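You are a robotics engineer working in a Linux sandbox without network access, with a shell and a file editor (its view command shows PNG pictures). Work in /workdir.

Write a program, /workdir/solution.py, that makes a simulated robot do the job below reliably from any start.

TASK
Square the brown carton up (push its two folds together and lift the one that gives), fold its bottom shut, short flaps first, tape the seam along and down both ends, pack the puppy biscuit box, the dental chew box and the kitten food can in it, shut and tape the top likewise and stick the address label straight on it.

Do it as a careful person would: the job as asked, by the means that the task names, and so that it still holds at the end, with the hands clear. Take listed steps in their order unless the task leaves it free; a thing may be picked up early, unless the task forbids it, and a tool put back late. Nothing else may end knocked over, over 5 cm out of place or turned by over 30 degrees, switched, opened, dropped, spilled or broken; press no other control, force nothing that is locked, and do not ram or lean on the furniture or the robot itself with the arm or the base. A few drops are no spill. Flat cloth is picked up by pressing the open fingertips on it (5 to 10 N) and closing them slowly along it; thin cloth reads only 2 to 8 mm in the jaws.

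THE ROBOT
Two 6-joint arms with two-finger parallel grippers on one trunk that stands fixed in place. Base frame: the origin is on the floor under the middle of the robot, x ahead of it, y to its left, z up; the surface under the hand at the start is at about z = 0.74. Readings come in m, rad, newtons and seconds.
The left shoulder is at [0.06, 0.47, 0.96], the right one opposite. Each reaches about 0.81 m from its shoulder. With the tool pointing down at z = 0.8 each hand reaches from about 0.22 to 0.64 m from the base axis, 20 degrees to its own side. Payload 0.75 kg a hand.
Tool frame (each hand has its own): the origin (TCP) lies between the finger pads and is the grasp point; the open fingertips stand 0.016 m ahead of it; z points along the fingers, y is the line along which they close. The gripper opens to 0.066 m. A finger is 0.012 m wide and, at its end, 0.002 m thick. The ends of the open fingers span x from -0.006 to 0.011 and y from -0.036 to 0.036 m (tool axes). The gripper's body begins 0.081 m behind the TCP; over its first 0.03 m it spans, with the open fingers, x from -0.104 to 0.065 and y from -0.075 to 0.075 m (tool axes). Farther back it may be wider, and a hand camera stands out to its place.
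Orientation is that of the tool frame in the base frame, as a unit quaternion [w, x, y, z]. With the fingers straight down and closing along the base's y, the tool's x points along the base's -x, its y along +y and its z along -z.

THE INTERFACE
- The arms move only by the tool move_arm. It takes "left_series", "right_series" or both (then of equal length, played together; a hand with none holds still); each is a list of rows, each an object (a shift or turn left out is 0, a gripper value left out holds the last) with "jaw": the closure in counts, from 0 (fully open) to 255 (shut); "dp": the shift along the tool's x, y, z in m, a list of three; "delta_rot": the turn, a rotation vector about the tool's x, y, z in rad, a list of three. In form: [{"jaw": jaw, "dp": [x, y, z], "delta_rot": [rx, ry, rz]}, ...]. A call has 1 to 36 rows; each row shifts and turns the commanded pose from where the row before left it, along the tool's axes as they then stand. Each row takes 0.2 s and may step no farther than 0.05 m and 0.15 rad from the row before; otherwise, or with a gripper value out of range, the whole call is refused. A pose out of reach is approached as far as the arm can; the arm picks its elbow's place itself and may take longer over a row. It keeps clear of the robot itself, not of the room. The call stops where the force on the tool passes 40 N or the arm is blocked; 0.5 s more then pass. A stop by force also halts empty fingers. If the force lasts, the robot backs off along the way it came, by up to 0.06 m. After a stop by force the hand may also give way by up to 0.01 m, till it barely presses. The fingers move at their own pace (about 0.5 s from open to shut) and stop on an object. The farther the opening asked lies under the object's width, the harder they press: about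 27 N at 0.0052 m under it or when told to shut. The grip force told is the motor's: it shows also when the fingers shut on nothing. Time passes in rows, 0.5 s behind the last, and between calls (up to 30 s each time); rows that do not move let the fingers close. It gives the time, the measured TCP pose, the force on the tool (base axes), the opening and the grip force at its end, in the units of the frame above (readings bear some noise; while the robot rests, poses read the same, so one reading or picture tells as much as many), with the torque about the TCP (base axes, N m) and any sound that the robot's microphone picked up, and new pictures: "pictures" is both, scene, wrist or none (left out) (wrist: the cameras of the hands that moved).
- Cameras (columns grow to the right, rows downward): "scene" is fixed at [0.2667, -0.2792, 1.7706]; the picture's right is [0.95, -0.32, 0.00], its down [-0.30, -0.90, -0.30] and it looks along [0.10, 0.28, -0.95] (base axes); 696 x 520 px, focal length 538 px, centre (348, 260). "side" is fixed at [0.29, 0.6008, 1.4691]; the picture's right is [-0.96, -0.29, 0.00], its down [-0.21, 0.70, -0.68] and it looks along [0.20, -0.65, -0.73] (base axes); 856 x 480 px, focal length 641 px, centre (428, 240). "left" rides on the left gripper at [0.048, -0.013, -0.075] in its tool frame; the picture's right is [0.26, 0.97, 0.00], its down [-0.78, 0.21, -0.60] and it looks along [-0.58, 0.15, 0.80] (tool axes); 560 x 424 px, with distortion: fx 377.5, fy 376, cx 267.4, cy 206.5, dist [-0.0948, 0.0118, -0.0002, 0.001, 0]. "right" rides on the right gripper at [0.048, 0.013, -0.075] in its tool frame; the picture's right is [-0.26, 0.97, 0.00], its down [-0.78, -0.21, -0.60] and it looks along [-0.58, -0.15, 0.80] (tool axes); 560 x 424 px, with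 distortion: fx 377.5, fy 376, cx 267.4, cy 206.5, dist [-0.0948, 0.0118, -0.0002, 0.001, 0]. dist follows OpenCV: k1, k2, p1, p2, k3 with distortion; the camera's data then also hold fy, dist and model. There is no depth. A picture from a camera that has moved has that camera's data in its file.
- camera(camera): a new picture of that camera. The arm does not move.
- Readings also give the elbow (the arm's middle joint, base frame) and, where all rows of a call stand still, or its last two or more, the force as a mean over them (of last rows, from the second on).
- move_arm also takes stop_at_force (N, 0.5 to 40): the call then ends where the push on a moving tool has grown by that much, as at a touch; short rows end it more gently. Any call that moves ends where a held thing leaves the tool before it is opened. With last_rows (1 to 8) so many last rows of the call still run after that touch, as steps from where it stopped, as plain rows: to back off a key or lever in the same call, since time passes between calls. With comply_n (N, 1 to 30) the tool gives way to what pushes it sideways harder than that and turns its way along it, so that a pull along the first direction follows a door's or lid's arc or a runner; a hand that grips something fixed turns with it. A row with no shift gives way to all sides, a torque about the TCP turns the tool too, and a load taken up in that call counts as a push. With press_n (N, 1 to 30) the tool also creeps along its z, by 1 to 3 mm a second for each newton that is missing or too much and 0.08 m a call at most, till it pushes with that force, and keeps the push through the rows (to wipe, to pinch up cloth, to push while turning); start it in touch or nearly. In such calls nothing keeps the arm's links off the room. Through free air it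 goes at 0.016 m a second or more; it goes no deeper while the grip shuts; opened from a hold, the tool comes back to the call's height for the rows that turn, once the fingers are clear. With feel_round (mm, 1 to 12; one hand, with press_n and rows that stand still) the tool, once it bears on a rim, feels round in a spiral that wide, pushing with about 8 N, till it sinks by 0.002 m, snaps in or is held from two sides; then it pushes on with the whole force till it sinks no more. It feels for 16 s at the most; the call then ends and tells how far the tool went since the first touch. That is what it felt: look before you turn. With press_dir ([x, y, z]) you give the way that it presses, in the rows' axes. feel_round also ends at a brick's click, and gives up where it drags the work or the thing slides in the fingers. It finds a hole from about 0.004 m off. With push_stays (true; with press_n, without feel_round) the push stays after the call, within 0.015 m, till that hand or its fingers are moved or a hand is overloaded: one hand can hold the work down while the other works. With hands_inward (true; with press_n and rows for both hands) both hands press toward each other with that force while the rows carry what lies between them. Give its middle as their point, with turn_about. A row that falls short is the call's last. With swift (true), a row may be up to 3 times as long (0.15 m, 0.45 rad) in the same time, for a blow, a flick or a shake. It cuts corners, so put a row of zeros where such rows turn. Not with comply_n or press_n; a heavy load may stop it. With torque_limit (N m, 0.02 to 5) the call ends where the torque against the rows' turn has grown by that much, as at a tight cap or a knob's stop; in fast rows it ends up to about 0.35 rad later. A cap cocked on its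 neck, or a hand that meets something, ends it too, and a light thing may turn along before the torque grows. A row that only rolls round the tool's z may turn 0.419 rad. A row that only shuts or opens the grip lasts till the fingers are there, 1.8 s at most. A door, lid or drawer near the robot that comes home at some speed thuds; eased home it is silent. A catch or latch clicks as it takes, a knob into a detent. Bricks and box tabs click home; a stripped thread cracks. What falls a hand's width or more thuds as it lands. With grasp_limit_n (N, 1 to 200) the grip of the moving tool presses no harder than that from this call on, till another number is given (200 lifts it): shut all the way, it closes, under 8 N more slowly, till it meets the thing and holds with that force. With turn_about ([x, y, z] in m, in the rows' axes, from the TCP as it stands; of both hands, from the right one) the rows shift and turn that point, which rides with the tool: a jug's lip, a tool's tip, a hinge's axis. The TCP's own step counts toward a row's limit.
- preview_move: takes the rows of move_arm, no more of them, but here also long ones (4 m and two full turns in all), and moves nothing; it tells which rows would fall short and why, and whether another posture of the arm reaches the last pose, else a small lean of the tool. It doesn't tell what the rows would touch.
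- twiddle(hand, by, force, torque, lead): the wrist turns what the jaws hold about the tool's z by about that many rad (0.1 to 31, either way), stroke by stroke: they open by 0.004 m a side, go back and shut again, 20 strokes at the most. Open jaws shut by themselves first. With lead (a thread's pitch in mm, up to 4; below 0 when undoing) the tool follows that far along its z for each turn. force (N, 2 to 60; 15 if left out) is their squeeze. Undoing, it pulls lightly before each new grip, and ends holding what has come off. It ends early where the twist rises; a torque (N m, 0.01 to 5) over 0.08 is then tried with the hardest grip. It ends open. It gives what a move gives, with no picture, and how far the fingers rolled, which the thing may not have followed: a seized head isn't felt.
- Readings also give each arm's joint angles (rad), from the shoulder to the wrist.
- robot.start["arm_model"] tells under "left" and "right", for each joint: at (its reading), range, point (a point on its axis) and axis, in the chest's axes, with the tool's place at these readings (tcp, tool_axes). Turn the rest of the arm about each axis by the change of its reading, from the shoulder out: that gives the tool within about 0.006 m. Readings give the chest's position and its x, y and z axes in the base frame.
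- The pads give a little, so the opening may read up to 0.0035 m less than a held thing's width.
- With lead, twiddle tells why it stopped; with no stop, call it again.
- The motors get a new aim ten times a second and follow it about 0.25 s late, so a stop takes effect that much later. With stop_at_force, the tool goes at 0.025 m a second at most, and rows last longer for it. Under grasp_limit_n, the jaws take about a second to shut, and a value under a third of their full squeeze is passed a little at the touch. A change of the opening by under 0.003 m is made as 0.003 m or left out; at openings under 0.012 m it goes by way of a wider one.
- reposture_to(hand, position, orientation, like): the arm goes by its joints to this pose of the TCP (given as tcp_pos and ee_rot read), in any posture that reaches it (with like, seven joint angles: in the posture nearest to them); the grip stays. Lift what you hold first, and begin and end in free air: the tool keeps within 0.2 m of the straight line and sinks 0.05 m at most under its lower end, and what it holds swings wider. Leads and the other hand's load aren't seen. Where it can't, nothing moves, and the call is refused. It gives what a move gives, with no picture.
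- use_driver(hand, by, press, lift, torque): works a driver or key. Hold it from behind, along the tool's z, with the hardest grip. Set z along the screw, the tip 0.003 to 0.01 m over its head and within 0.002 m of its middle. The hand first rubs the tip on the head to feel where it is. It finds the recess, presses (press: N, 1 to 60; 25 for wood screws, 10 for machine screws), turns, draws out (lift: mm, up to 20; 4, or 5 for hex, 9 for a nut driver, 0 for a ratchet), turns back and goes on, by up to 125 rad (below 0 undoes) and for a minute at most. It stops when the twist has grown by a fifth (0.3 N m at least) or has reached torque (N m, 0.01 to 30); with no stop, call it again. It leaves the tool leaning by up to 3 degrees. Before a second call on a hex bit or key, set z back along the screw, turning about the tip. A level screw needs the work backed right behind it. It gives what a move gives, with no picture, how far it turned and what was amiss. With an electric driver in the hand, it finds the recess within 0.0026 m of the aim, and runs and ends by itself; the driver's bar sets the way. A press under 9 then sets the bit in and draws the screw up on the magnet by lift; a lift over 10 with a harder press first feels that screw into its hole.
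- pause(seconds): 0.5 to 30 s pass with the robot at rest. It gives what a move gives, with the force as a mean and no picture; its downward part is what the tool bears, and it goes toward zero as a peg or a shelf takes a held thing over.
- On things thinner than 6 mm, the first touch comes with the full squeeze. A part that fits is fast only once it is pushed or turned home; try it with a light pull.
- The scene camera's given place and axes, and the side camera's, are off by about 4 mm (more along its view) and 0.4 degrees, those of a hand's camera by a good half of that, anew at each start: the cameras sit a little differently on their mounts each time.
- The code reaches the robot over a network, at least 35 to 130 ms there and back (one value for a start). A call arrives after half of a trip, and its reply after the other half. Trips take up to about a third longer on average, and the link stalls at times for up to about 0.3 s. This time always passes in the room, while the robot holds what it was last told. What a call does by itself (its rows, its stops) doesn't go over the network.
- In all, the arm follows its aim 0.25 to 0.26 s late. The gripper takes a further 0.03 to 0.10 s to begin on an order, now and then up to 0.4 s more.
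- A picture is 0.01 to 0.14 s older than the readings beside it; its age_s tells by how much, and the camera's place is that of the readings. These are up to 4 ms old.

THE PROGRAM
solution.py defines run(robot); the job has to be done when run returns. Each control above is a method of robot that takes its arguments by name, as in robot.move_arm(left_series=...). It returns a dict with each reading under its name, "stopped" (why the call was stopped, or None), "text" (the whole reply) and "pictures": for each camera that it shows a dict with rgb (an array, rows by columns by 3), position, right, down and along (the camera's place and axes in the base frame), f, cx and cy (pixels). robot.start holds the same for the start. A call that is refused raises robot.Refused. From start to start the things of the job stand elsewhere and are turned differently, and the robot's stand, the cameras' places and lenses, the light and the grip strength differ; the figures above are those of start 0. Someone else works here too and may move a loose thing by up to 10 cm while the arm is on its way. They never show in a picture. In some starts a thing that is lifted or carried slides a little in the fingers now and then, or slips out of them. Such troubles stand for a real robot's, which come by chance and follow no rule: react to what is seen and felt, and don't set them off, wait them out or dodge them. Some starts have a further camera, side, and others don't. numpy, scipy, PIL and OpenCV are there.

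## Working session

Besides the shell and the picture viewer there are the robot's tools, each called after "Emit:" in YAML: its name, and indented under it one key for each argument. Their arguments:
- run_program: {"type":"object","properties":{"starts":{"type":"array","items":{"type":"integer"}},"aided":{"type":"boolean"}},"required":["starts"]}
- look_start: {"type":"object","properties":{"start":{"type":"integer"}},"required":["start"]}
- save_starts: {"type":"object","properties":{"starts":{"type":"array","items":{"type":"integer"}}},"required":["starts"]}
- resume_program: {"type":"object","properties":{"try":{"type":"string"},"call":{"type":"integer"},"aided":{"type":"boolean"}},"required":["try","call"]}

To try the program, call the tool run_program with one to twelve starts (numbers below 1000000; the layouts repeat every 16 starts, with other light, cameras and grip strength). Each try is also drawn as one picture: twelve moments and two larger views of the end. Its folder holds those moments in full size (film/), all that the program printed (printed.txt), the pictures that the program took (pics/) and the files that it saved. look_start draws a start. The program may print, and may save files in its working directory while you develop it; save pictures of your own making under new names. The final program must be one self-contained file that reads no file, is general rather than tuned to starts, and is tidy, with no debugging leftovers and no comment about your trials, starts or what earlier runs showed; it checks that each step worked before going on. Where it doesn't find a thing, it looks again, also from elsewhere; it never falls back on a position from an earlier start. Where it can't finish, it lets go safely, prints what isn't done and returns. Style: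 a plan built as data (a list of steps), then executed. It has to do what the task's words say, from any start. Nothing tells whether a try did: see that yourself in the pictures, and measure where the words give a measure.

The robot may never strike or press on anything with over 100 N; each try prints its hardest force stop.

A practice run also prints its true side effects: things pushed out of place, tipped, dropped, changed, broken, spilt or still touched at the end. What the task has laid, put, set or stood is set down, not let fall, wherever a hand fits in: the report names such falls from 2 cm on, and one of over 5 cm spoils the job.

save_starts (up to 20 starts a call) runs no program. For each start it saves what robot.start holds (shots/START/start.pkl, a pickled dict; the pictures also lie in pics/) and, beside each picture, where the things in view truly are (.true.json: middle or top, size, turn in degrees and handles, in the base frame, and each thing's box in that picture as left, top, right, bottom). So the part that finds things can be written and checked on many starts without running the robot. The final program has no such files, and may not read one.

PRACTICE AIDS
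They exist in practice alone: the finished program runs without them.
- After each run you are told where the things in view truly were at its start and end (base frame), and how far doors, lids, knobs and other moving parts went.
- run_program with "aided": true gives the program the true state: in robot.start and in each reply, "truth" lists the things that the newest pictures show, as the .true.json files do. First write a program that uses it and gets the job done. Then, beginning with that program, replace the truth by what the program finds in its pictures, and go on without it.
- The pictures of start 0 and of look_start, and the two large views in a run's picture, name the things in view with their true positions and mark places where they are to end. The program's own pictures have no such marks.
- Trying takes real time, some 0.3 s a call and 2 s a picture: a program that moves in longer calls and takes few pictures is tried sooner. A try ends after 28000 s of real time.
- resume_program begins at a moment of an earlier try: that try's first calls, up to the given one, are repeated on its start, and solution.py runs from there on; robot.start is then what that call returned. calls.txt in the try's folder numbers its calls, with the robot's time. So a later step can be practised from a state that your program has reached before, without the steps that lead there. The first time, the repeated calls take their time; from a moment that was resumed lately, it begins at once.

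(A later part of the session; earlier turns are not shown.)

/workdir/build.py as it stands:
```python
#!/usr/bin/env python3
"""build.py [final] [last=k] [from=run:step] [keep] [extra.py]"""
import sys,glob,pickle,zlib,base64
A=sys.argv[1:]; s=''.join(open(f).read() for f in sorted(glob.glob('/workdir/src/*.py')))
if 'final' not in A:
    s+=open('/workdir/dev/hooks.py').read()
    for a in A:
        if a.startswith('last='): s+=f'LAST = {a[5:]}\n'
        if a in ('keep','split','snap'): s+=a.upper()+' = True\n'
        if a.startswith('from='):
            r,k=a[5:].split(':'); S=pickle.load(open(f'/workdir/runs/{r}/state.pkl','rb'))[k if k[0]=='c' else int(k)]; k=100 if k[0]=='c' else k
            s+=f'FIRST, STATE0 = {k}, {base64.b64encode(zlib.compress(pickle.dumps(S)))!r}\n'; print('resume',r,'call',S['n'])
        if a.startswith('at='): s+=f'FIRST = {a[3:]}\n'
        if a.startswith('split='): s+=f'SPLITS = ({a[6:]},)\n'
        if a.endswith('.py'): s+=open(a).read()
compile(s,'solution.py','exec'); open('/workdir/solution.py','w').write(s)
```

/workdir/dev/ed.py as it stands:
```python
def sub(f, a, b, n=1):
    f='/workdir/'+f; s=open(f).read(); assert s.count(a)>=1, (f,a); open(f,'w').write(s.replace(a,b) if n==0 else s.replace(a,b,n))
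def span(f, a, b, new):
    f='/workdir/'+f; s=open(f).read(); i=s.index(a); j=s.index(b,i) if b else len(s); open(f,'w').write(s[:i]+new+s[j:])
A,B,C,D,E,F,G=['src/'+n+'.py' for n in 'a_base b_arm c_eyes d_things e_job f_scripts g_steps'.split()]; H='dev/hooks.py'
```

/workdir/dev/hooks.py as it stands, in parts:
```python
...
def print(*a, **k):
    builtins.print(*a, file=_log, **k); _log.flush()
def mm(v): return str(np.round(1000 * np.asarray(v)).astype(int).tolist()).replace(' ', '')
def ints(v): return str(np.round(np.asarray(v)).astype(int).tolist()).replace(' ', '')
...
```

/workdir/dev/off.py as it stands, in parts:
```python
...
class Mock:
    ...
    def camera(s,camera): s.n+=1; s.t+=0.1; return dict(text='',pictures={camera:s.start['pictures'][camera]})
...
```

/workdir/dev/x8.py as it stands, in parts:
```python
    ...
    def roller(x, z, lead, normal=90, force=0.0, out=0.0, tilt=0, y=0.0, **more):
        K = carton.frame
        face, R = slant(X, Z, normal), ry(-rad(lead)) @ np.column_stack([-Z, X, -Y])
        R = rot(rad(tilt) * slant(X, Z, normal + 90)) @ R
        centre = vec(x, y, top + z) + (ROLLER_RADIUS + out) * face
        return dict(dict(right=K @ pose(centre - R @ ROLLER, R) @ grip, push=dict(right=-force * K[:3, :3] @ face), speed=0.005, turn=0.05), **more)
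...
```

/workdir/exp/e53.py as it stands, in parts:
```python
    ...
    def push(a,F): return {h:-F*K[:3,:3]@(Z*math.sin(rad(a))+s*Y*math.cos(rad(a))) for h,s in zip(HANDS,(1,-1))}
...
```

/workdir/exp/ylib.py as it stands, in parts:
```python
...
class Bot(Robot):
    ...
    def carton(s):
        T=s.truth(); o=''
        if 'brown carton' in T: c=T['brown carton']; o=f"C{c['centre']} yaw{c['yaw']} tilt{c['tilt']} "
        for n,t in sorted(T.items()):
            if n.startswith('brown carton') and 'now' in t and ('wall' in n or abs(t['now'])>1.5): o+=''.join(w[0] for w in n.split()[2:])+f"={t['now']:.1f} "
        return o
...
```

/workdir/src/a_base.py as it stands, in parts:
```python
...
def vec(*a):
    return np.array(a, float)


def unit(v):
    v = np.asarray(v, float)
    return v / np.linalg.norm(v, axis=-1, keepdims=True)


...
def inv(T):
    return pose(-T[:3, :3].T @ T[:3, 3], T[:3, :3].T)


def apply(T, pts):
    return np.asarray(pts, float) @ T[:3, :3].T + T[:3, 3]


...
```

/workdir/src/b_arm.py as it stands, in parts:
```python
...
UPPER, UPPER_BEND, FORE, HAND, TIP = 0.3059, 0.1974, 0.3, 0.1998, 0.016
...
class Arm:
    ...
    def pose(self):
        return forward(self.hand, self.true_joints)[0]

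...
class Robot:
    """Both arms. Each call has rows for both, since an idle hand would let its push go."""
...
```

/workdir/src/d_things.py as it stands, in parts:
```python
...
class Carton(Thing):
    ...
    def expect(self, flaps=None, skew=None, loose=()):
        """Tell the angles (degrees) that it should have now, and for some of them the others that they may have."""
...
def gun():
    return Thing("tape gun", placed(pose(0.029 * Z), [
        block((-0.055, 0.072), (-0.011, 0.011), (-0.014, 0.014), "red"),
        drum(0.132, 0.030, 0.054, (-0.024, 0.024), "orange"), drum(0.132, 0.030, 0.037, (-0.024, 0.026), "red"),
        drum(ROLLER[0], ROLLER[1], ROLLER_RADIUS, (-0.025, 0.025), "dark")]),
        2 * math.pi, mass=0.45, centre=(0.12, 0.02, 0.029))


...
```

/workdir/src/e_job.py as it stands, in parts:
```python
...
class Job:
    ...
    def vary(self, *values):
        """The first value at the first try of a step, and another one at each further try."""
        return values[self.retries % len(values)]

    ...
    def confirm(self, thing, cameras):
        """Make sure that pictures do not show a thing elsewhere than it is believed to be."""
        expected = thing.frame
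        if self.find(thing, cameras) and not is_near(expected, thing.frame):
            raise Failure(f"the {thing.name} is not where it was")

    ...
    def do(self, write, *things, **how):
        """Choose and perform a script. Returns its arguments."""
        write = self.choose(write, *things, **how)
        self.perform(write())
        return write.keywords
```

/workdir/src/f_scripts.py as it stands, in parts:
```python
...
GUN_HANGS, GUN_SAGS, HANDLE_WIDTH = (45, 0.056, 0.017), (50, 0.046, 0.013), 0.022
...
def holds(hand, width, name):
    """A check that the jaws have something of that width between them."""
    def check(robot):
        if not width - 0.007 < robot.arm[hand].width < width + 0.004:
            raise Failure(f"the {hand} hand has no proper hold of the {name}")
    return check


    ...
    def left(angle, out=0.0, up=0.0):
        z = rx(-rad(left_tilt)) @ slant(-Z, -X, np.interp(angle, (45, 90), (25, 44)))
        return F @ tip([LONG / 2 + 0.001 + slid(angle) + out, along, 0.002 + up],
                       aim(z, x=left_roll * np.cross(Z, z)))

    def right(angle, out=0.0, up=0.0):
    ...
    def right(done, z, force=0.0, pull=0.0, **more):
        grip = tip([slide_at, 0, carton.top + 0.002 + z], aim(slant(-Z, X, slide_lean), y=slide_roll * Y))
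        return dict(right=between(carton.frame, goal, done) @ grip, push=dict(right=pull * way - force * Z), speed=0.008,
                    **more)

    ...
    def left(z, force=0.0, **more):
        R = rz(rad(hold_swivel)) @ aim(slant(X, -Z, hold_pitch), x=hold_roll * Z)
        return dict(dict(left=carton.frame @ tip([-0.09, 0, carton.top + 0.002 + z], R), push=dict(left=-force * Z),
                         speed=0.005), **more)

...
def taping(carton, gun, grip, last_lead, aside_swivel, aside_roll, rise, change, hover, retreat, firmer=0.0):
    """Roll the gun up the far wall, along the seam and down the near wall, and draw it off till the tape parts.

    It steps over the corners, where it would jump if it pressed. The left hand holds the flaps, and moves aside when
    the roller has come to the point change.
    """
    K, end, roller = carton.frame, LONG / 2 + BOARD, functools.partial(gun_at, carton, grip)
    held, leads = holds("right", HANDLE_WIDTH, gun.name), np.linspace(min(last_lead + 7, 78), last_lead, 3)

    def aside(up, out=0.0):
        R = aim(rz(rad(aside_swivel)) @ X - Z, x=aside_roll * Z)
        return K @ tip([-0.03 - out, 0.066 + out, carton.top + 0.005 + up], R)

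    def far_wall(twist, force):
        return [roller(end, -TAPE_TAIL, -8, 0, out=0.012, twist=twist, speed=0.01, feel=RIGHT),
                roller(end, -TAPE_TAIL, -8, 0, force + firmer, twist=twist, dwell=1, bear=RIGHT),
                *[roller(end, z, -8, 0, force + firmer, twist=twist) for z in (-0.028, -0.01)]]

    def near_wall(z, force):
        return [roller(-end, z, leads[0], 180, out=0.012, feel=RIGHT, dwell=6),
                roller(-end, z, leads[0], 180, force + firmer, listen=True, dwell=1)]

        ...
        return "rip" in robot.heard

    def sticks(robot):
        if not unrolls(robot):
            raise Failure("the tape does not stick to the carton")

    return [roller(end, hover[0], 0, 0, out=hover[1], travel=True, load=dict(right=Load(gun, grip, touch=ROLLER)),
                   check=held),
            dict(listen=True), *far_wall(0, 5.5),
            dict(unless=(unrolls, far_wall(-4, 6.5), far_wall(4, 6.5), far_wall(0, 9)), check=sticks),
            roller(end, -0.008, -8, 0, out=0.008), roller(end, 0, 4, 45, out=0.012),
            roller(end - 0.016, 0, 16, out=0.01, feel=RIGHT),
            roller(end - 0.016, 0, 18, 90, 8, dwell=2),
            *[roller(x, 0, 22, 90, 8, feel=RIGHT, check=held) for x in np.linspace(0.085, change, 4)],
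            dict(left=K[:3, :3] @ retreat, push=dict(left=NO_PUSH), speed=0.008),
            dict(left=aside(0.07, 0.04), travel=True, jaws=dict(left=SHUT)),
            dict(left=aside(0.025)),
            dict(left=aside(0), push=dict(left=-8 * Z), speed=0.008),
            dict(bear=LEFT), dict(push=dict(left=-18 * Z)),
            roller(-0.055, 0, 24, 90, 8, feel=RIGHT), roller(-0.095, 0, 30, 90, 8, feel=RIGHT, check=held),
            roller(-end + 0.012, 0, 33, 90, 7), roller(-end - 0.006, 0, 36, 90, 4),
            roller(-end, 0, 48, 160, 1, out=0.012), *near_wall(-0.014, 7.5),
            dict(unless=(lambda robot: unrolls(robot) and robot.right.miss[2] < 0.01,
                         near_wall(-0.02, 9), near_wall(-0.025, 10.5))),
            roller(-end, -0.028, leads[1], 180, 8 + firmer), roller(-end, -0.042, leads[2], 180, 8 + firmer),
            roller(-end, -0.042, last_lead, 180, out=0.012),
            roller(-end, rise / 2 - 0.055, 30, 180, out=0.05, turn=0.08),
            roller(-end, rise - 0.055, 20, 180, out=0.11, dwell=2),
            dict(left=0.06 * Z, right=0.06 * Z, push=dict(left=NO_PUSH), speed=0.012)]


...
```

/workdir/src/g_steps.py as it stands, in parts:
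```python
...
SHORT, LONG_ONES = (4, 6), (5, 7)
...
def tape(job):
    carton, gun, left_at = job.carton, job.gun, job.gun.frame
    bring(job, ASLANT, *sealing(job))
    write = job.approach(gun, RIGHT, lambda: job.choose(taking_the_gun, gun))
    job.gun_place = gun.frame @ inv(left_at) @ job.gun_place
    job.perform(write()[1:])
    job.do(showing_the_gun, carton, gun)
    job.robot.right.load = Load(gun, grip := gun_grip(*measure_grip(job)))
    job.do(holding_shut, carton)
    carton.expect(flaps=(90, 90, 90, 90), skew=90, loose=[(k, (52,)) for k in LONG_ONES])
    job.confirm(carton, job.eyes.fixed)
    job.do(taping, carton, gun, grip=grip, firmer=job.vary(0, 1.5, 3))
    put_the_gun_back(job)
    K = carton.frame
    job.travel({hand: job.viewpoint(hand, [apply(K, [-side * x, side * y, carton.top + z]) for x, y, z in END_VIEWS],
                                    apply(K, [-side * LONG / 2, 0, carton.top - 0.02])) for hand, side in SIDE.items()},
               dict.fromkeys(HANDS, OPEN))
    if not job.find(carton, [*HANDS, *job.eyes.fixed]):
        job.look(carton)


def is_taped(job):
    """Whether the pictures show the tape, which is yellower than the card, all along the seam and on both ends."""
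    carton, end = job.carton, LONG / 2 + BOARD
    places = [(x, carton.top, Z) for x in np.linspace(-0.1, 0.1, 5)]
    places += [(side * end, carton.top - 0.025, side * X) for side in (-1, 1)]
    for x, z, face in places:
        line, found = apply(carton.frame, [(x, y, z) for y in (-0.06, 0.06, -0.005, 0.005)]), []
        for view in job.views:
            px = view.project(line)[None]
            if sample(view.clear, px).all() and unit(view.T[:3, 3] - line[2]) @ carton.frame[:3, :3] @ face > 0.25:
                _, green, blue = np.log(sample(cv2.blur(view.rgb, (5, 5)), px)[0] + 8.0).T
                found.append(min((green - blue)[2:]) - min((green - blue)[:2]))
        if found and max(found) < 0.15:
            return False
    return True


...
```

```bash
cd /workdir && sed -n '363,372p;396,412p' runs/136_start1/log.txt | cut -c1-170; echo; sed -n '319,327p;357,366p' runs/136_start110/log.txt | cut -c1-170; sed -n 1,94p src/b_arm.py | grep -n "STIFFNESS\|FRICTION\|SAG" 
```

```text
   g[497] goal[125,30,265] m[-1,-1,-4] true[109,19,89] off[0,0,0] p0 F[-2,-2,-4] w22 lm[2,4,0] 
  see[499] brown carton q0.78/1 [406,-129] [-23,90,90,93,90,93] err[1,7,1] 0.6 | C[370,-216,792] y156 t90 wall=89 bt=90 fb=90 ft=90 lt=90 rt=90 
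  plan taping 0.3 last_lead:62 rise:0.09 change:0.015
   g[501] goal[146,9,-45] m[-2,0,0] true[150,4,-44] off[0,0,0] p0 F[-1,-1,-3] w22 lm[2,4,0] 
   g[502] goal[134,9,-45] m[-7,2,6] true[139,8,-39] off[1,0,0] p6 F[8,5,-4] w22 lm[2,4,-1] rip
   g[503] goal[134,9,-10] m[-16,4,8] true[137,9,-4] off[-7,0,0] p6 F[5,0,-4] w23 lm[2,4,-1] 
   g[504] goal[106,8,23] m[-9,1,6] true[104,5,31] off[-7,0,0] p0 F[4,3,-3] w22 lm[2,4,-1] 
   g[505] goal[83,8,13] m[-3,-6,-5] true[86,-5,10] off[-1,0,-4] p8 F[3,4,1] w22 lm[3,4,0] snap, rip
   g[506] goal[60,8,13] m[1,-4,-6] true[66,-4,10] off[1,4,-5] p8 F[2,4,3] w22 lm[3,4,0] rip
   g[507] goal[36,8,13] m[1,1,-5] true[43,2,10] off[0,6,-6] p8 F[3,4,3] w22 lm[3,4,0] rip
   .[538] r[446,-551,758] m[0,2,1] F[2,-1,-6] w22 C[367,-212,792] y156 t90 wall=89 bt=90 fb=90 ft=90 lt=90 rt=90  
   .[539] r[446,-551,788] m[2,2,5] F[2,-1,-7] w22 C[367,-212,792] y156 t90 wall=89 bt=90 fb=90 ft=90 lt=90 rt=90  
   g[540] goal[210,-365,3] m[1,1,6] true[376,-309,7] off[1,2,1] p0 F[1,-1,-5] w22 lm[-3,-1,4] 
  plan showing_the_gun 0.0 
  grip[547] [54,2,22] 49.8 sw0.1 q0.62 err handle[4,8,-2] centre[3,8,-3]
  plan holding_shut 0.0 hold_roll:-1
   g[549] goal[124,30,265] m[-2,1,3] true[108,22,95] off[0,0,0] p0 F[-2,-1,-5] w22 lm[-3,-1,3] 
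   g[550] goal[120,32,265] m[-2,1,2] true[106,24,95] off[0,0,0] p0 F[-2,-1,-6] w22 lm[0,3,-1] 
  see[552] brown carton q0.72/1 [406,-128] [-24,90,90,104,90,89] err[2,7,1] 0.3 | C[370,-215,792] y156 t90 wall=89 bt=90 fb=90 ft=90 lt=90 rt=90 
  plan taping 0.2 last_lead:62 rise:0.09 change:0.015
   g[554] goal[146,8,-45] m[-3,-3,-2] true[147,-1,-45] off[0,0,0] p0 F[-2,-1,-4] w22 lm[0,3,-1] 
   g[555] goal[134,8,-45] m[-13,3,5] true[137,6,-42] off[2,2,1] p7 F[9,4,-4] w23 lm[0,3,-1] rip
   g[556] goal[134,8,-10] m[-21,3,10] true[138,3,-6] off[-13,2,1] p7 F[6,1,-6] w24 lm[0,3,-1] rip
   g[557] goal[106,8,23] m[-13,2,8] true[99,1,30] off[-13,2,1] p0 F[2,3,-3] w22 lm[0,3,-1] rip
   g[558] goal[83,8,12] m[-4,-5,-4] true[85,-6,10] off[-4,1,-4] p8 F[2,3,3] w22 lm[0,3,-1] rip, rip
   g[559] goal[59,8,12] m[-2,-2,-3] true[63,-3,10] off[-1,4,-4] p8 F[2,3,1] w22 lm[0,3,-1] rip
   g[560] goal[36,7,12] m[1,-1,-3] true[43,-4,10] off[1,6,-3] p8 F[2,3,2] w22 lm[0,3,-1] rip

   g[444] goal[126,23,265] m[2,4,0] true[115,23,90] off[0,0,0] p0 F[0,-2,-4] w22 lm[3,3,1] 
  see[446] brown carton q0.86/1 [385,-132] [-23,90,90,93,90,90] err[1,1,1] 1.0 | C[351,-213,792] y156 t90 wall=89 bt=90 ft=90 lt=90 rt=90 
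  plan taping 0.3 last_lead:62 rise:0.09 change:0.06
   g[448] goal[147,3,-45] m[-3,2,-3] true[146,8,-52] off[0,0,0] p0 F[0,1,-2] w22 lm[3,3,3] 
   g[449] goal[135,3,-45] m[-6,0,3] true[135,5,-48] off[2,-1,2] p6 F[9,4,-4] w22 lm[3,3,3] rip
   g[450] goal[135,3,-10] m[-14,1,4] true[135,8,-15] off[-6,-2,2] p6 F[5,1,-8] w23 lm[3,3,3] 
   g[451] goal[106,3,22] m[-7,0,3] true[104,7,22] off[-6,-2,2] p0 F[3,5,-3] w22 lm[3,3,3] 
   g[452] goal[83,2,13] m[1,-4,1] true[89,-2,10] off[-1,-2,0] p8 F[3,3,4] w22 lm[3,3,3] snap, rip, rip
   g[453] goal[75,2,13] m[0,-1,0] true[80,2,10] off[-2,1,1] p8 F[4,2,4] w22 lm[3,3,3] rip
  plan holding_shut 0.1 hold_pitch:62
   g[496] goal[127,22,265] m[3,4,0] true[118,14,86] off[0,0,0] p0 F[-1,-1,-5] w22 lm[0,0,0] 
   g[497] goal[126,22,265] m[3,5,0] true[117,14,86] off[0,0,0] p0 F[-2,-1,-4] w22 lm[-2,3,-2] 
  see[499] brown carton q0.79/1 [383,-132] [-23,90,90,77,90,103] err[1,1,1] 0.4 | C[349,-213,792] y157 t90 wall=89 bt=90 ft=90 lt=90 rt=90 
  plan taping 0.2 last_lead:62 rise:0.09
   g[501] goal[148,2,-45] m[0,1,-3] true[149,6,-53] off[0,0,0] p0 F[0,1,-2] w22 lm[-2,3,-3] 
   g[502] goal[136,2,-45] m[-13,2,2] true[136,8,-52] off[0,0,2] p7 F[9,2,-4] w23 lm[-1,2,-1] 
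   g[503] goal[136,2,-10] m[-20,3,4] true[136,9,-17] off[-13,0,2] p7 F[6,1,-6] w24 lm[-3,2,-2] rip, rip
   g[504] goal[107,2,23] m[-12,0,3] true[101,7,21] off[-13,0,2] p0 F[2,3,-4] w22 lm[-2,3,-3] 
   g[505] goal[84,2,13] m[-2,-3,0] true[87,1,10] off[-4,-1,0] p8 F[3,2,4] w22 lm[-2,3,-3] rip, rip
13:STIFFNESS = vec(80, 225, 165, 65, 85, 28)
14:FRICTION = vec(4.2, 4.0, 4.0, 2.0, 1.8, 4.8) / 1000
15:FRICTION_PER_LOAD = vec(0, 0.48, 0.4, 0, 0, 0)
16:SAG = np.array([[0, 11, 0, 0, 0, 0], [0, 24, 19, 0, 0, 0], [0, 19, 9, 35, 24, 0]]) / 1000
```

```bash
cd /workdir && for r in 100 102 106 108 114; do echo == $r; awk '/STEP 6/,/STEP 7/' runs/136_start$r/log.txt | grep -B3 -A12 "not between" | grep -v "^ *\.\[[0-9]*\]  C" | cut -c1-165 | sed -n '1,4p;6,8p'; grep -B1 -A1 "STEP 6" runs/136_start$r/log.txt | cut -c1-170 | grep -v STEP; done
```

```text
== 100
   .[249] l[422,-40,898] m[6,0,1] F[8,7,-4] w0 r[394,-218,903] m[-3,3,3] F[-3,-9,-2] w60 C[403,-215,893] y177 t96 wall=89 bb=90 fb=90 lb=90 rb=90  
   .[250] l[421,-40,892] m[6,1,2] F[7,7,-3] w0 r[401,-218,897] m[-3,3,4] F[-3,-10,-2] w60 C[407,-215,885] y177 t97 wall=89 bb=90 fb=90 lb=90 rb=90  
   .[251] l[421,-39,877] m[-9,-12,4] F[3,6,2] w0 r[407,-219,882] m[-3,4,3] F[-4,-6,2] w60 C[447,-224,792] y173 t90 wall=89 bb=90 bt=11 fb=90 ft=11 lb=90 rb=90  thud
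Trouble, trying to turn the carton over: the carton is not between the hands.
  see[256] brown carton q0.84/4 [459,-138] [-5,90,0,1,-1,1] err[2,-3,1] 0.0 | C[451,-222,792] y175 t90 wall=89 bb=90 fb=90 rb=90 
  see[261] brown carton q0.81/1 [460,-138] [-5,90,-1,1,0,1] err[2,-3,1] -0.1 | C[451,-222,792] y175 t90 wall=89 bb=90 fb=90 rb=90 
STEP 7 pack the puppy biscuit box [261] t=578.3
  see[237] brown carton q0.68/1 [384,-129] [-26,90,90,93,90,108] err[1,-2,1] -1.1 | C[345,-205,876] y-25 t90 wall=89 bb=90 fb=90 lb=90 rb=90 
  plan turning_over 0.7 x:0.42 y:-0.13 left_tilt:20 first_tilt:15 last_tilt:22
== 102
   .[198] l[398,-108,923] m[4,2,0] F[-1,13,-2] w0 r[358,-284,927] m[-4,2,1] F[-3,-9,-1] w60 C[362,-286,920] y171 t97 wall=88 bb=90 fb=90 lb=90 rb=90  
   .[199] l[397,-115,917] m[-15,-9,2] F[-4,6,1] w0 r[360,-292,922] m[-3,2,2] F[-1,-3,-2] w60 C[369,-301,798] y168 t91 wall=88 bb=90 bt=8 fb=90 ft=6 lb=90 rb=90  thud
   .[200] l[397,-123,901] m[-21,-14,8] F[-1,6,1] w0 r[362,-300,905] m[-6,6,1] F[-3,-2,2] w60 C[371,-309,792] y169 t90 wall=88 bb=90 bt=10 fb=90 ft=11 lb=90 rb=90  
Trouble, trying to turn the carton over: the carton is not between the hands.
  see[205] brown carton q0.83/5 [390,-223] [-9,90,0,1,-1,3] err[5,1,1] 1.5 | C[370,-310,792] y169 t90 wall=88 bb=90 fb=90 lb=90 rb=90 
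  see[210] brown carton q0.80/1 [390,-224] [-9,90,0,1,2,1] err[6,0,1] 1.6 | C[370,-310,792] y169 t90 wall=88 bb=90 fb=90 rb=90 
STEP 7 pack the puppy biscuit box [210] t=507.4
  see[185] brown carton q0.67/1 [371,-129] [-21,90,90,56,90,108] err[7,2,1] 0.4 | C[330,-210,876] y-21 t90 wall=88 bb=90 fb=90 lb=90 rb=90 
  plan turning_over 0.6 x:0.38 y:-0.22 yaw:-10 left_tilt:30 last_tilt:22
== 106
   .[240] l[410,-128,926] m[4,-2,5] F[3,8,-1] w0 r[413,-308,931] m[-1,0,2] F[1,-11,-3] w60 C[392,-305,914] y180 t91 wall=88 bb=90 fb=90 lb=90 rb=90  
   .[241] l[408,-138,921] m[-8,-8,1] F[-3,9,1] w0 r[420,-318,926] m[-2,4,3] F[1,-4,-2] w60 C[415,-314,815] y-175 t89 wall=88 bb=90 bt=5 fb=90 ft=6 rb=90  
   .[242] l[406,-149,905] m[-13,-13,7] F[-4,8,1] w0 r[428,-328,909] m[-6,13,3] F[-1,-2,1] w60 C[427,-321,792] y-171 t90 wall=88 bb=90 bt=10 fb=90 ft=8 rb=90  
Trouble, trying to turn the carton over: the carton is not between the hands.
  see[247] brown carton q0.80/6 [412,-242] [9,90,-1,2,1,1] err[1,-4,1] -0.0 | C[427,-324,792] y-171 t90 wall=88 fb=90 lb=90 rb=90 
  see[252] brown carton q0.78/1 [412,-240] [9,90,-3,2,1,0] err[1,-1,1] 0.3 | C[427,-324,792] y-171 t90 wall=88 bb=90 fb=90 rb=90 
STEP 7 pack the puppy biscuit box [252] t=586.7
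  see[227] brown carton q0.65/1 [386,-127] [-26,90,90,102,90,52] err[2,-2,1] -0.3 | C[344,-202,876] y-26 t90 wall=88 bb=90 fb=90 lb=90 rb=90 
  plan turning_over 0.3 x:0.42 yaw:10 way:(-1, 166) left_tilt:30 last_tilt:22
== 108
   .[241] l[409,-60,902] m[3,-2,3] F[5,6,-1] w0 r[412,-241,906] m[1,1,0] F[1,-10,-3] w60 C[403,-235,897] y180 t92 wall=89 bb=90 fb=90 lb=90 rb=90  
   .[242] l[408,-63,891] m[1,-5,7] F[2,4,0] w0 r[420,-243,895] m[0,2,1] F[1,-6,-2] w60 C[415,-243,839] y-176 t96 wall=89 bb=90 bt=7 fb=90 lb=90 rb=90  
   .[243] l[406,-66,872] m[-2,-8,8] F[0,8,3] w0 r[428,-246,876] m[-4,12,2] F[0,-7,3] w60 C[408,-238,792] y-172 t90 wall=89 bb=90 bt=12 fb=90 ft=10 lb=90 rb=90  
Trouble, trying to turn the carton over: the carton is not between the hands.
  see[248] brown carton q0.85/6 [392,-158] [9,90,1,2,1,3] err[-2,-5,1] 0.9 | C[408,-239,792] y-172 t90 wall=89 bb=90 fb=90 lb=90 rb=90 
  see[253] brown carton q0.80/1 [391,-158] [9,90,0,2,1,3] err[-3,-5,1] 0.6 | C[408,-239,792] y-172 t90 wall=89 bb=90 fb=90 rb=90 
STEP 7 pack the puppy biscuit box [253] t=592.3
  see[228] brown carton q0.69/1 [384,-127] [-26,90,90,78,90,111] err[-2,-5,1] -1.1 | C[347,-200,876] y-25 t90 wall=89 bb=90 fb=90 lb=90 rb=90 
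  plan turning_over 0.4 x:0.42 y:-0.16 yaw:10 way:(-1, 166) left_tilt:30 last_tilt:22
== 114
   .[264] l[374,-103,898] m[6,-1,3] F[6,5,-2] w0 r[349,-282,903] m[-4,3,0] F[-2,-8,-3] w60 C[364,-277,898] y177 t95 wall=89 bb=90 fb=90 lb=90 rb=90  
   .[265] l[371,-109,892] m[8,-1,5] F[4,8,0] w0 r[352,-289,897] m[-3,2,1] F[-2,-9,-4] w60 C[366,-284,890] y177 t95 wall=89 bb=90 fb=90 lb=90 rb=90  
   .[266] l[367,-116,877] m[-13,-13,5] F[1,5,2] w0 r[355,-296,882] m[-3,3,0] F[-2,-6,1] w60 C[411,-298,792] y175 t90 wall=89 bb=90 bt=11 fb=90 ft=9 lb=90 rb=90  thud
Trouble, trying to turn the carton over: the carton is not between the hands.
  see[271] brown carton q0.80/6 [410,-215] [-4,90,1,5,2,-3] err[-7,-3,1] 0.1 | C[412,-300,792] y176 t90 wall=89 bb=90 fb=90 lb=90 rb=90 
  see[276] brown carton q0.75/1 [410,-215] [-4,90,3,2,2,1] err[-8,-3,1] -0.4 | C[412,-300,792] y176 t90 wall=89 bb=90 fb=90 lb=90 rb=90 
STEP 7 pack the puppy biscuit box [276] t=641.0
  see[252] brown carton q0.69/1 [365,-141] [-24,90,90,111,90,99] err[-6,-2,1] -0.6 | C[336,-219,876] y-23 t90 wall=89 bb=90 fb=90 lb=90 rb=90 
  plan turning_over 0.7 x:0.36 y:-0.22 left_tilt:30 first_tilt:15 last_tilt:22
```

```bash
cd /workdir && cat > /tmp/e1.py <<'EOF'
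import sys; sys.path.insert(0,'dev')
from ed import *
sub(G,'''    job.do(holding_shut, carton)
    carton.expect(flaps=(90, 90, 90, 90), skew=90, loose=[(k, (52,)) for k in LONG_ONES])
    job.confirm(carton, job.eyes.fixed)
    job.do(taping, carton, gun, grip=grip, firmer=job.vary(0, 1.5, 3))
''','''    try:
        job.do(holding_shut, carton)
        carton.expect(flaps=(90, 90, 90, 90), skew=90)
        job.confirm(carton, job.eyes.fixed)
        job.do(taping, carton, gun, grip=grip, firmer=job.vary(0, 1.2, 2.4))
    except Failure:
        carton.expect(loose=[(k, (52, 90)) for k in LONG_ONES])
        raise
''')
sub(G,'''    places += [(side * end, carton.top - 0.025, side * X) for side in (-1, 1)]''','''    places += [(side * end, carton.top - down, side * X) for side in (-1, 1) for down in (0.014, 0.026)]''')
sub(F,'''                *[roller(end, z, -8, 0, force + firmer, twist=twist) for z in (-0.028, -0.01)]]''','''                *[roller(end, z, -8, 0, force + firmer + 1, twist=twist) for z in (-0.028, -0.01)]]''')
sub(F,'''dict(listen=True), *far_wall(0, 5.5),
            dict(unless=(unrolls, far_wall(-4, 6.5), far_wall(4, 6.5), far_wall(0, 9)), check=sticks),''','''dict(listen=True), *far_wall(0, 6),
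            dict(unless=(unrolls, far_wall(-4, 6.5), far_wall(4, 6.5), far_wall(0, 8)), check=sticks),''')
sub(F,'''*near_wall(-0.014, 7.5),''','''*near_wall(-0.018, 7.5),''')
sub(F,'''near_wall(-0.02, 9), near_wall(-0.025, 10.5))),
            roller(-end, -0.028, leads[1], 180, 8 + firmer), roller(-end, -0.042, leads[2], 180, 8 + firmer),
            roller(-end, -0.042, last_lead, 180, out=0.012),''','''near_wall(-0.024, 9), near_wall(-0.03, 10.5))),
            roller(-end, -0.035, leads[1], 180, 8 + firmer), roller(-end, lowest, leads[2], 180, 8 + firmer),
            roller(-end, lowest, last_lead, 180, out=0.012),''')
sub(F,'''    held, leads = holds("right", HANDLE_WIDTH, gun.name), np.linspace(min(last_lead + 7, 78), last_lead, 3)
''','''    held, leads = holds("right", HANDLE_WIDTH, gun.name), np.linspace(min(last_lead + 7, 78), last_lead, 3)
    lowest = -0.052 - 0.004 * firmer
''')
EOF
python3 /tmp/e1.py; cat > dev/turn.py <<'EOF'
_mv = Robot.move
def mv(s, *legs, **k):
    r = _mv(s, *legs, **k); T = s.link.truth
    if NOW[0] in (2, 6) and s.right.push.any():
        w = {n.split()[2]: vec(*t['centre']) for n, t in T.items() if n.startswith('brown carton') and n.endswith('wall')}
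        if 'brown carton' in T: w['front'] = vec(*T['brown carton']['centre'])
        if len(w) == 4:
            y = unit(w['back'] - w['front']); x = w['right'] - w['left']; x = unit(x - y * (x @ y)); K = inv(pose((w['back'] + w['front']) / 2, np.column_stack([x, y, np.cross(x, y)])))
            print('      in carton: left', mm(apply(K @ s.left.pose, vec(0.005, 0, TIP))), 'right', mm(apply(K @ s.right.pose, vec(0, 0.031, TIP))), mm(apply(K @ s.right.pose, vec(0, -0.031, TIP))), 'ldir', ints(100 * K[:3, :3] @ s.left.pose[:3, 2]), 'rdir', ints(100 * K[:3, :3] @ s.right.pose[:3, 2]), 'up', ints(100 * K[:3, 2]))
        else: print('      walls', list(w))
    return r
Robot.move = mv
EOF
./build.py from=136_start100:6 last=6 dev/turn.py
```

```text
resume 136_start100 call 237
```

Emit:
resume_program:
  try: "136_start100"
  call: 237
  aided: true

```text
start 100: the program ran to its end; ended at 578 s after 24 calls; force stops 0; side effects: none; picture: runs/137_start100/film.png
truly, at the start (base frame, m): brown carton middle [0.493, -0.005, 0.742], turned -84.0 degrees; puppy biscuit box middle [0.467, 0.215, 0.759], turned -90.0 degrees; brown carton inside top [0.449, -0.009, 0.828], turned -84.0 degrees; dental chew box middle [0.362, 0.3, 0.756], turned -76.0 degrees; kitten food can middle [0.325, 0.179, 0.759], turned -85.0 degrees; address label middle [0.555, 0.2, 0.815], turned -87.0 degrees; brown carton front bottom flap middle [0.4, -0.015, 0.742], turned to 0.0 degrees (shut 90.0, open 0.0); brown carton left bottom flap middle [0.4, 0.021, 0.749], turned to 0.0 degrees (shut 90.0, open 0.0); brown carton back bottom flap middle [0.417, -0.183, 0.752], turned to 0.0 degrees (shut 90.0, open 0.0); blue ball middle [0.389, 0.401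, 0.762], turned -90.0 degrees; orange ball middle [0.327, 0.401, 0.762], turned -90.0 degrees; brown carton left wall middle [0.489, 0.03, 0.749], turned to 2.0 degrees (shut 90.0, open 0.0); brown carton right bottom flap middle [0.425, -0.218, 0.745], turned to -0.0 degrees (shut 90.0, open 0.0); label feeder middle [0.581, 0.202, 0.777], turned -87.0 degrees; thumb nut middle [0.47, 0.37, 0.747], turned -90.0 degrees; brown carton back wall middle [0.511, -0.174, 0.752], turned to 178.0 degrees (shut 90.0, open 0.0)
truly, at the end (base frame, m): brown carton middle [0.464, -0.215, 0.792], turned -180.0 degrees; puppy biscuit box middle [0.438, 0.233, 0.759], turned -83.0 degrees; brown carton inside top [0.464, -0.128, 0.748], turned -180.0 degrees; dental chew box middle [0.362, 0.3, 0.756], turned -76.0 degrees; kitten food can middle [0.325, 0.179, 0.759], turned -85.0 degrees; address label middle [0.555, 0.2, 0.815], turned -87.0 degrees; brown carton right top flap middle [0.34, -0.129, 0.882], turned to 0.2 degrees (shut 90.0, open 0.0); brown carton back top flap middle [0.46, -0.042, 0.886], turned to 1.3 degrees (shut 90.0, open 0.0); brown carton front top flap middle [0.464, -0.213, 0.886], turned to 2.1 degrees (shut 90.0, open 0.0); brown carton right wall middle [0.34, -0.128, 0.792], turned to 88.8 degrees (shut 90.0, open 0.0); brown carton back wall middle [0.46, -0.041, 0.792], turned to 91.2 degrees (shut 90.0, open 0.0); brown carton right bottom flap middle [0.383, -0.127, 0.746], turned to 89.9 degrees (shut 90.0, open 0.0); brown carton left top flap middle [0.584, -0.127, 0.882], turned to -0.2 degrees (shut 90.0, open 0.0); brown carton back bottom flap middle [0.46, -0.084, 0.742], turned to 90.2 degrees (shut 90.0, open 0.0); brown carton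 front bottom flap middle [0.464, -0.171, 0.742], turned to 90.2 degrees (shut 90.0, open 0.0); red tape gun middle [0.477, -0.428, 0.769], turned 16.0 degrees
truly, parts that move: brown carton front bottom flap turns from 90 (shut) to 0 (open) degrees: 0 at the start, 0 to 90.3 on the way, 90.2 at the end; brown carton left bottom flap turns from 90 (shut) to 0 (open) degrees: 0 at the start, -0.9 to 128 on the way, 89.9 at the end; brown carton back bottom flap turns from 90 (shut) to 0 (open) degrees: 0 at the start, 0 to 90.3 on the way, 90.2 at the end; brown carton left wall turns from 90 (shut) to 0 (open) degrees: 2 at the start, 2 to 133.6 on the way, 88.8 at the end; brown carton right bottom flap turns from 90 (shut) to 0 (open) degrees: -0 at the start, -0 to 128.8 on the way, 89.9 at the end; brown carton back wall turns from 90 (shut) to 0 (open) degrees: 178 at the start, 46.4 to 178 on the way, 91.2 at the end; brown carton back top flap turns from 90 (shut) to 0 (open) degrees: 0 at the start, -0.6 to 10.8 on the way, 1.3 at the end; brown carton right top flap turns from 90 (shut) to 0 (open) degrees: -0 at the start, -0 to 0.3 on the way, 0.2 at the end
```

```bash
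cd /workdir && cut -c1-150 runs/137_start100/log.txt | sed 's/wall=.*//' | head -50
```

```text
STEP 6 turn the carton over [237] t=0
  plan turning_over 0.7 x:0.42 y:-0.13 left_tilt:20 first_tilt:15 last_tilt:22
   .[239] l[430,-35,856] m[-4,1,-3] F[-5,3,2] w0 r[338,-223,861] m[-2,-1,-3] F[-2,-1,3] w60 C[345,-205,876] y-25 t90 
   .[240] l[424,-48,856] m[2,-2,0] F[0,13,1] w0 r[345,-209,861] m[-1,2,0] F[-8,-11,1] w60 C[344,-206,876] y-26 t90 
      in carton: left [1,91,-24] right [-29,-89,-8] [31,-88,-23] ldir [2,-94,-34] rdir [-8,97,-25] up [0,0,100]
   .[241] l[424,-48,928] m[2,-1,1] F[4,9,-3] w0 r[345,-209,932] m[1,1,5] F[-5,-8,-3] w60 C[346,-205,952] y-24 t95 
      in carton: left [4,92,-11] right [-29,-89,-7] [31,-88,-23] ldir [0,-90,-43] rdir [-6,99,-15] up [1,-9,100]
   .[242] l[424,-47,928] m[1,-1,2] F[10,6,-3] w0 r[351,-211,932] m[1,1,1] F[-6,-9,0] w60 C[357,-209,948] y-23 t94 
      in carton: left [2,91,-11] right [-30,-89,-8] [30,-89,-23] ldir [9,-91,-40] rdir [-5,99,-16] up [-25,-7,96]
   .[243] l[423,-45,928] m[2,-1,3] F[9,5,-2] w0 r[357,-212,932] m[1,2,1] F[-6,-9,0] w60 C[366,-211,945] y-21 t92 
      in carton: left [3,91,-11] right [-31,-89,-7] [29,-88,-22] ldir [18,-92,-34] rdir [-5,99,-16] up [-50,-5,87]
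   .[244] l[423,-44,928] m[1,-1,2] F[8,5,-1] w0 r[363,-213,932] m[0,1,1] F[-6,-9,0] w60 C[374,-213,942] y-19 t91 
      in carton: left [2,90,-12] right [-31,-89,-6] [29,-88,-21] ldir [25,-93,-28] rdir [-5,99,-12] up [-70,-3,71]
   .[245] l[423,-43,923] m[0,-1,4] F[7,5,-2] w0 r[369,-215,928] m[0,1,-1] F[-5,-10,1] w60 C[383,-215,933] y-18 t91 
      in carton: left [-1,91,-12] right [-32,-89,-8] [29,-88,-22] ldir [31,-93,-19] rdir [-3,100,-6] up [-87,-3,50]
   .[246] l[423,-42,907] m[-1,-2,8] F[6,6,-1] w0 r[376,-216,912] m[0,0,1] F[-5,-9,1] w60 C[390,-217,915] y-18 t91 
      in carton: left [-5,90,-16] right [-32,-90,-7] [28,-89,-22] ldir [35,-93,-9] rdir [-2,100,-1] up [-96,-3,26]
   .[247] l[422,-41,898] m[1,0,3] F[8,5,-2] w0 r[382,-216,903] m[-1,2,1] F[-2,-9,1] w60 C[396,-216,900] y-84 t91 
      in carton: left [-4,90,-23] right [-34,-90,-7] [26,-89,-22] ldir [38,-92,6] rdir [-2,100,1] up [-100,-4,1]
   .[248] l[422,-41,898] m[4,0,4] F[7,6,-2] w0 r[388,-217,903] m[0,3,4] F[0,-9,-3] w60 C[402,-216,899] y176 t93 
      in carton: left [-6,90,-27] right [-34,-90,-7] [26,-89,-23] ldir [38,-91,18] rdir [-1,100,5] up [-97,-7,-24]
   .[249] l[422,-40,898] m[5,2,3] F[7,6,-3] w0 r[394,-218,903] m[-3,4,3] F[-4,-10,-3] w60 C[403,-215,894] y176 t96 
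      in carton: left [-11,91,-26] right [-34,-90,-8] [26,-89,-23] ldir [35,-89,29] rdir [0,100,9] up [-87,-12,-49]
   .[250] l[421,-40,892] m[5,2,2] F[7,7,-2] w0 r[401,-218,897] m[-2,3,3] F[-2,-9,-2] w60 C[408,-214,885] y177 t97 
      in carton: left [-13,90,-28] right [-34,-92,-9] [26,-91,-24] ldir [30,-88,36] rdir [2,99,16] up [-71,-13,-69]
   .[251] l[421,-39,877] m[-10,-10,4] F[2,5,2] w0 r[407,-219,882] m[-2,4,4] F[-4,-7,2] w60 C[449,-223,792] y173 t90 
      walls ['back', 'right', 'front']
   .[252] l[420,-39,854] m[-5,-7,7] F[1,9,3] w0 r[414,-219,859] m[1,1,5] F[-3,-10,4] w60 C[459,-220,792] y178 t90 
      walls ['back', 'right', 'front']
   .[253] l[420,-39,826] m[1,-3,6] F[2,10,1] w0 r[420,-219,831] m[3,-3,3] F[-3,-10,2] w60 C[463,-216,792] y180 t90 
      walls ['back', 'right', 'front']
   .[254] l[420,-39,802] m[-1,-2,1] F[-4,13,2] w0 r[420,-219,807] m[3,-3,2] F[-2,-11,2] w60 C[463,-215,793] y180 t90 
      in carton: left [41,89,-7] right [10,-94,-8] [70,-92,-23] ldir [2,-94,35] rdir [6,94,35] up [0,-1,-100]
   .[255] l[420,-19,802] m[0,-3,4] F[3,-2,-3] w0 r[420,-239,807] m[1,1,3] F[2,0,-2] w60 C[464,-215,792] y-180 t90 
   .[256] l[420,1,902] m[3,-4,6] F[4,-3,-1] w0 r[420,-259,907] m[2,0,4] F[2,0,-3] w60 C[464,-215,792] y-180 t90 
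  see[261] brown carton q0.81/5 [465,-130] [0,90,0,1,0,1] err[3,-3,1] 0.4 | C[464,-215,792] y-180 t90 
ALL DONE
END [261] t=577.8
```

```bash
cd /workdir && cat > dev/turnpic.py <<'EOF'
_mv2 = Robot.move
def mv2(s, *legs, **k):
    r = _mv2(s, *legs, **k)
    if NOW[0] in (2, 6) and s.right.push.any(): s.link.camera(camera='left'); s.link.camera(camera='right'); s.link.camera(camera='scene')
    return r
Robot.move = mv2
EOF
./build.py from=136_start100:6 last=6 dev/turn.py dev/turnpic.py
```

```text
resume 136_start100 call 237
```

Emit:
resume_program:
  try: "136_start100"
  call: 237
  aided: true

```text
start 100: the program ran to its end; ended at 580 s after 60 calls; force stops 0; side effects: none; picture: runs/138_start100/film.png
truly, at the start (base frame, m): brown carton middle [0.493, -0.005, 0.742], turned -84.0 degrees; puppy biscuit box middle [0.467, 0.215, 0.759], turned -90.0 degrees; brown carton inside top [0.449, -0.009, 0.828], turned -84.0 degrees; dental chew box middle [0.362, 0.3, 0.756], turned -76.0 degrees; kitten food can middle [0.325, 0.179, 0.759], turned -85.0 degrees; address label middle [0.555, 0.2, 0.815], turned -87.0 degrees; brown carton front bottom flap middle [0.4, -0.015, 0.742], turned to 0.0 degrees (shut 90.0, open 0.0); brown carton left bottom flap middle [0.4, 0.021, 0.749], turned to 0.0 degrees (shut 90.0, open 0.0); brown carton back bottom flap middle [0.417, -0.183, 0.752], turned to 0.0 degrees (shut 90.0, open 0.0); blue ball middle [0.389, 0.401, 0.762], turned -90.0 degrees; orange ball middle [0.327, 0.401, 0.762], turned -90.0 degrees; brown carton left wall middle [0.489, 0.03, 0.749], turned to 2.0 degrees (shut 90.0, open 0.0); brown carton right bottom flap middle [0.425, -0.218, 0.745],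 turned to -0.0 degrees (shut 90.0, open 0.0); label feeder middle [0.581, 0.202, 0.777], turned -87.0 degrees; thumb nut middle [0.47, 0.37, 0.747], turned -90.0 degrees; brown carton back wall middle [0.511, -0.174, 0.752], turned to 178.0 degrees (shut 90.0, open 0.0)
truly, at the end (base frame, m): brown carton middle [0.454, -0.221, 0.792], turned 175.0 degrees; puppy biscuit box middle [0.438, 0.233, 0.759], turned -83.0 degrees; brown carton inside top [0.462, -0.135, 0.748], turned 175.0 degrees; dental chew box middle [0.362, 0.3, 0.756], turned -76.0 degrees; kitten food can middle [0.325, 0.179, 0.759], turned -85.0 degrees; address label middle [0.555, 0.2, 0.815], turned -87.0 degrees; brown carton back top flap middle [0.467, -0.049, 0.886], turned to 1.4 degrees (shut 90.0, open 0.0); brown carton front top flap middle [0.454, -0.22, 0.886], turned to 1.4 degrees (shut 90.0, open 0.0); brown carton right top flap middle [0.339, -0.124, 0.882], turned to 0.4 degrees (shut 90.0, open 0.0); brown carton back wall middle [0.467, -0.048, 0.792], turned to 91.1 degrees (shut 90.0, open 0.0); brown carton right wall middle [0.339, -0.124, 0.792], turned to 88.9 degrees (shut 90.0, open 0.0); brown carton left top flap middle [0.582, -0.146, 0.882], turned to -0.3 degrees (shut 90.0, open 0.0); brown carton right bottom flap middle [0.382, -0.127, 0.746], turned to 90.0 degrees (shut 90.0, open 0.0); brown carton back bottom flap middle [0.463, -0.091, 0.742], turned to 90.2 degrees (shut 90.0, open 0.0); brown carton front bottom flap middle [0.458, -0.178, 0.742], turned to 90.2 degrees (shut 90.0, open 0.0); red tape gun middle [0.477, -0.428, 0.769], turned 16.0 degrees
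truly, parts that move: brown carton front bottom flap turns from 90 (shut) to 0 (open) degrees: 0 at the start, 0 to 90.3 on the way, 90.2 at the end; brown carton left bottom flap turns from 90 (shut) to 0 (open) degrees: 0 at the start, 0 to 90 on the way, 90 at the end; brown carton back bottom flap turns from 90 (shut) to 0 (open) degrees: 0 at the start, 0 to 90.3 on the way, 90.2 at the end; brown carton left wall turns from 90 (shut) to 0 (open) degrees: 2 at the start, 2 to 88.9 on the way, 88.9 at the end; brown carton right bottom flap turns from 90 (shut) to 0 (open) degrees: -0 at the start, -0 to 90 on the way, 90 at the end; brown carton back wall turns from 90 (shut) to 0 (open) degrees: 178 at the start, 91.1 to 178 on the way, 91.1 at the end; brown carton right wall turns from 90 (shut) to 0 (open) degrees: 88.9 at the start, 88.9 to 88.9 on the way, 88.9 at the end; brown carton right top flap turns from 90 (shut) to 0 (open) degrees: 0.1 at the start, 0.1 to 0.4 on the way, 0.4 at the end
```

```bash
cd /workdir && grep -c . runs/138_start100/log.txt; grep "^   \.\[" runs/138_start100/log.txt | sed 's/.*\(C\[.*t[0-9]*\) wall.*/\1/' | tr '\n' ';'; python3 - <<'EOF'
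import glob,cv2,numpy as np
fs=sorted(glob.glob('/workdir/runs/138_start100/pics/*_left.png'))[:12]
fs=[f for f in fs if not f.endswith('000_left.png')][:12]
print([f[-12:] for f in fs])
ims=[cv2.resize(cv2.imread(f),(392,297)) for f in fs]
ims+=[0*ims[0]]*(-len(ims)%4)
cv2.imwrite('/workdir/v/m.png',np.vstack([np.hstack(ims[i:i+4]) for i in range(0,len(ims),4)]))
EOF
```

```text
35
C[345,-205,876] y-25 t90;C[344,-206,876] y-26 t90;C[347,-205,953] y-25 t95;C[356,-208,949] y-23 t93;C[365,-211,946] y-22 t92;C[374,-213,943] y-20 t91;C[382,-215,934] y-18 t91;C[391,-217,915] y-18 t91;C[395,-216,900] y-98 t92;C[401,-216,897] y177 t94;C[404,-215,894] y176 t96;C[408,-214,885] y177 t97;C[450,-223,792] y173 t90;C[450,-223,792] y173 t90;C[450,-223,792] y173 t90;C[454,-221,792] y175 t90;['279_left.png', '283_left.png', '287_left.png', '291_left.png', '295_left.png', '299_left.png', '303_left.png', '307_left.png', '311_left.png', '315_left.png', '319_left.png', '323_left.png']
```

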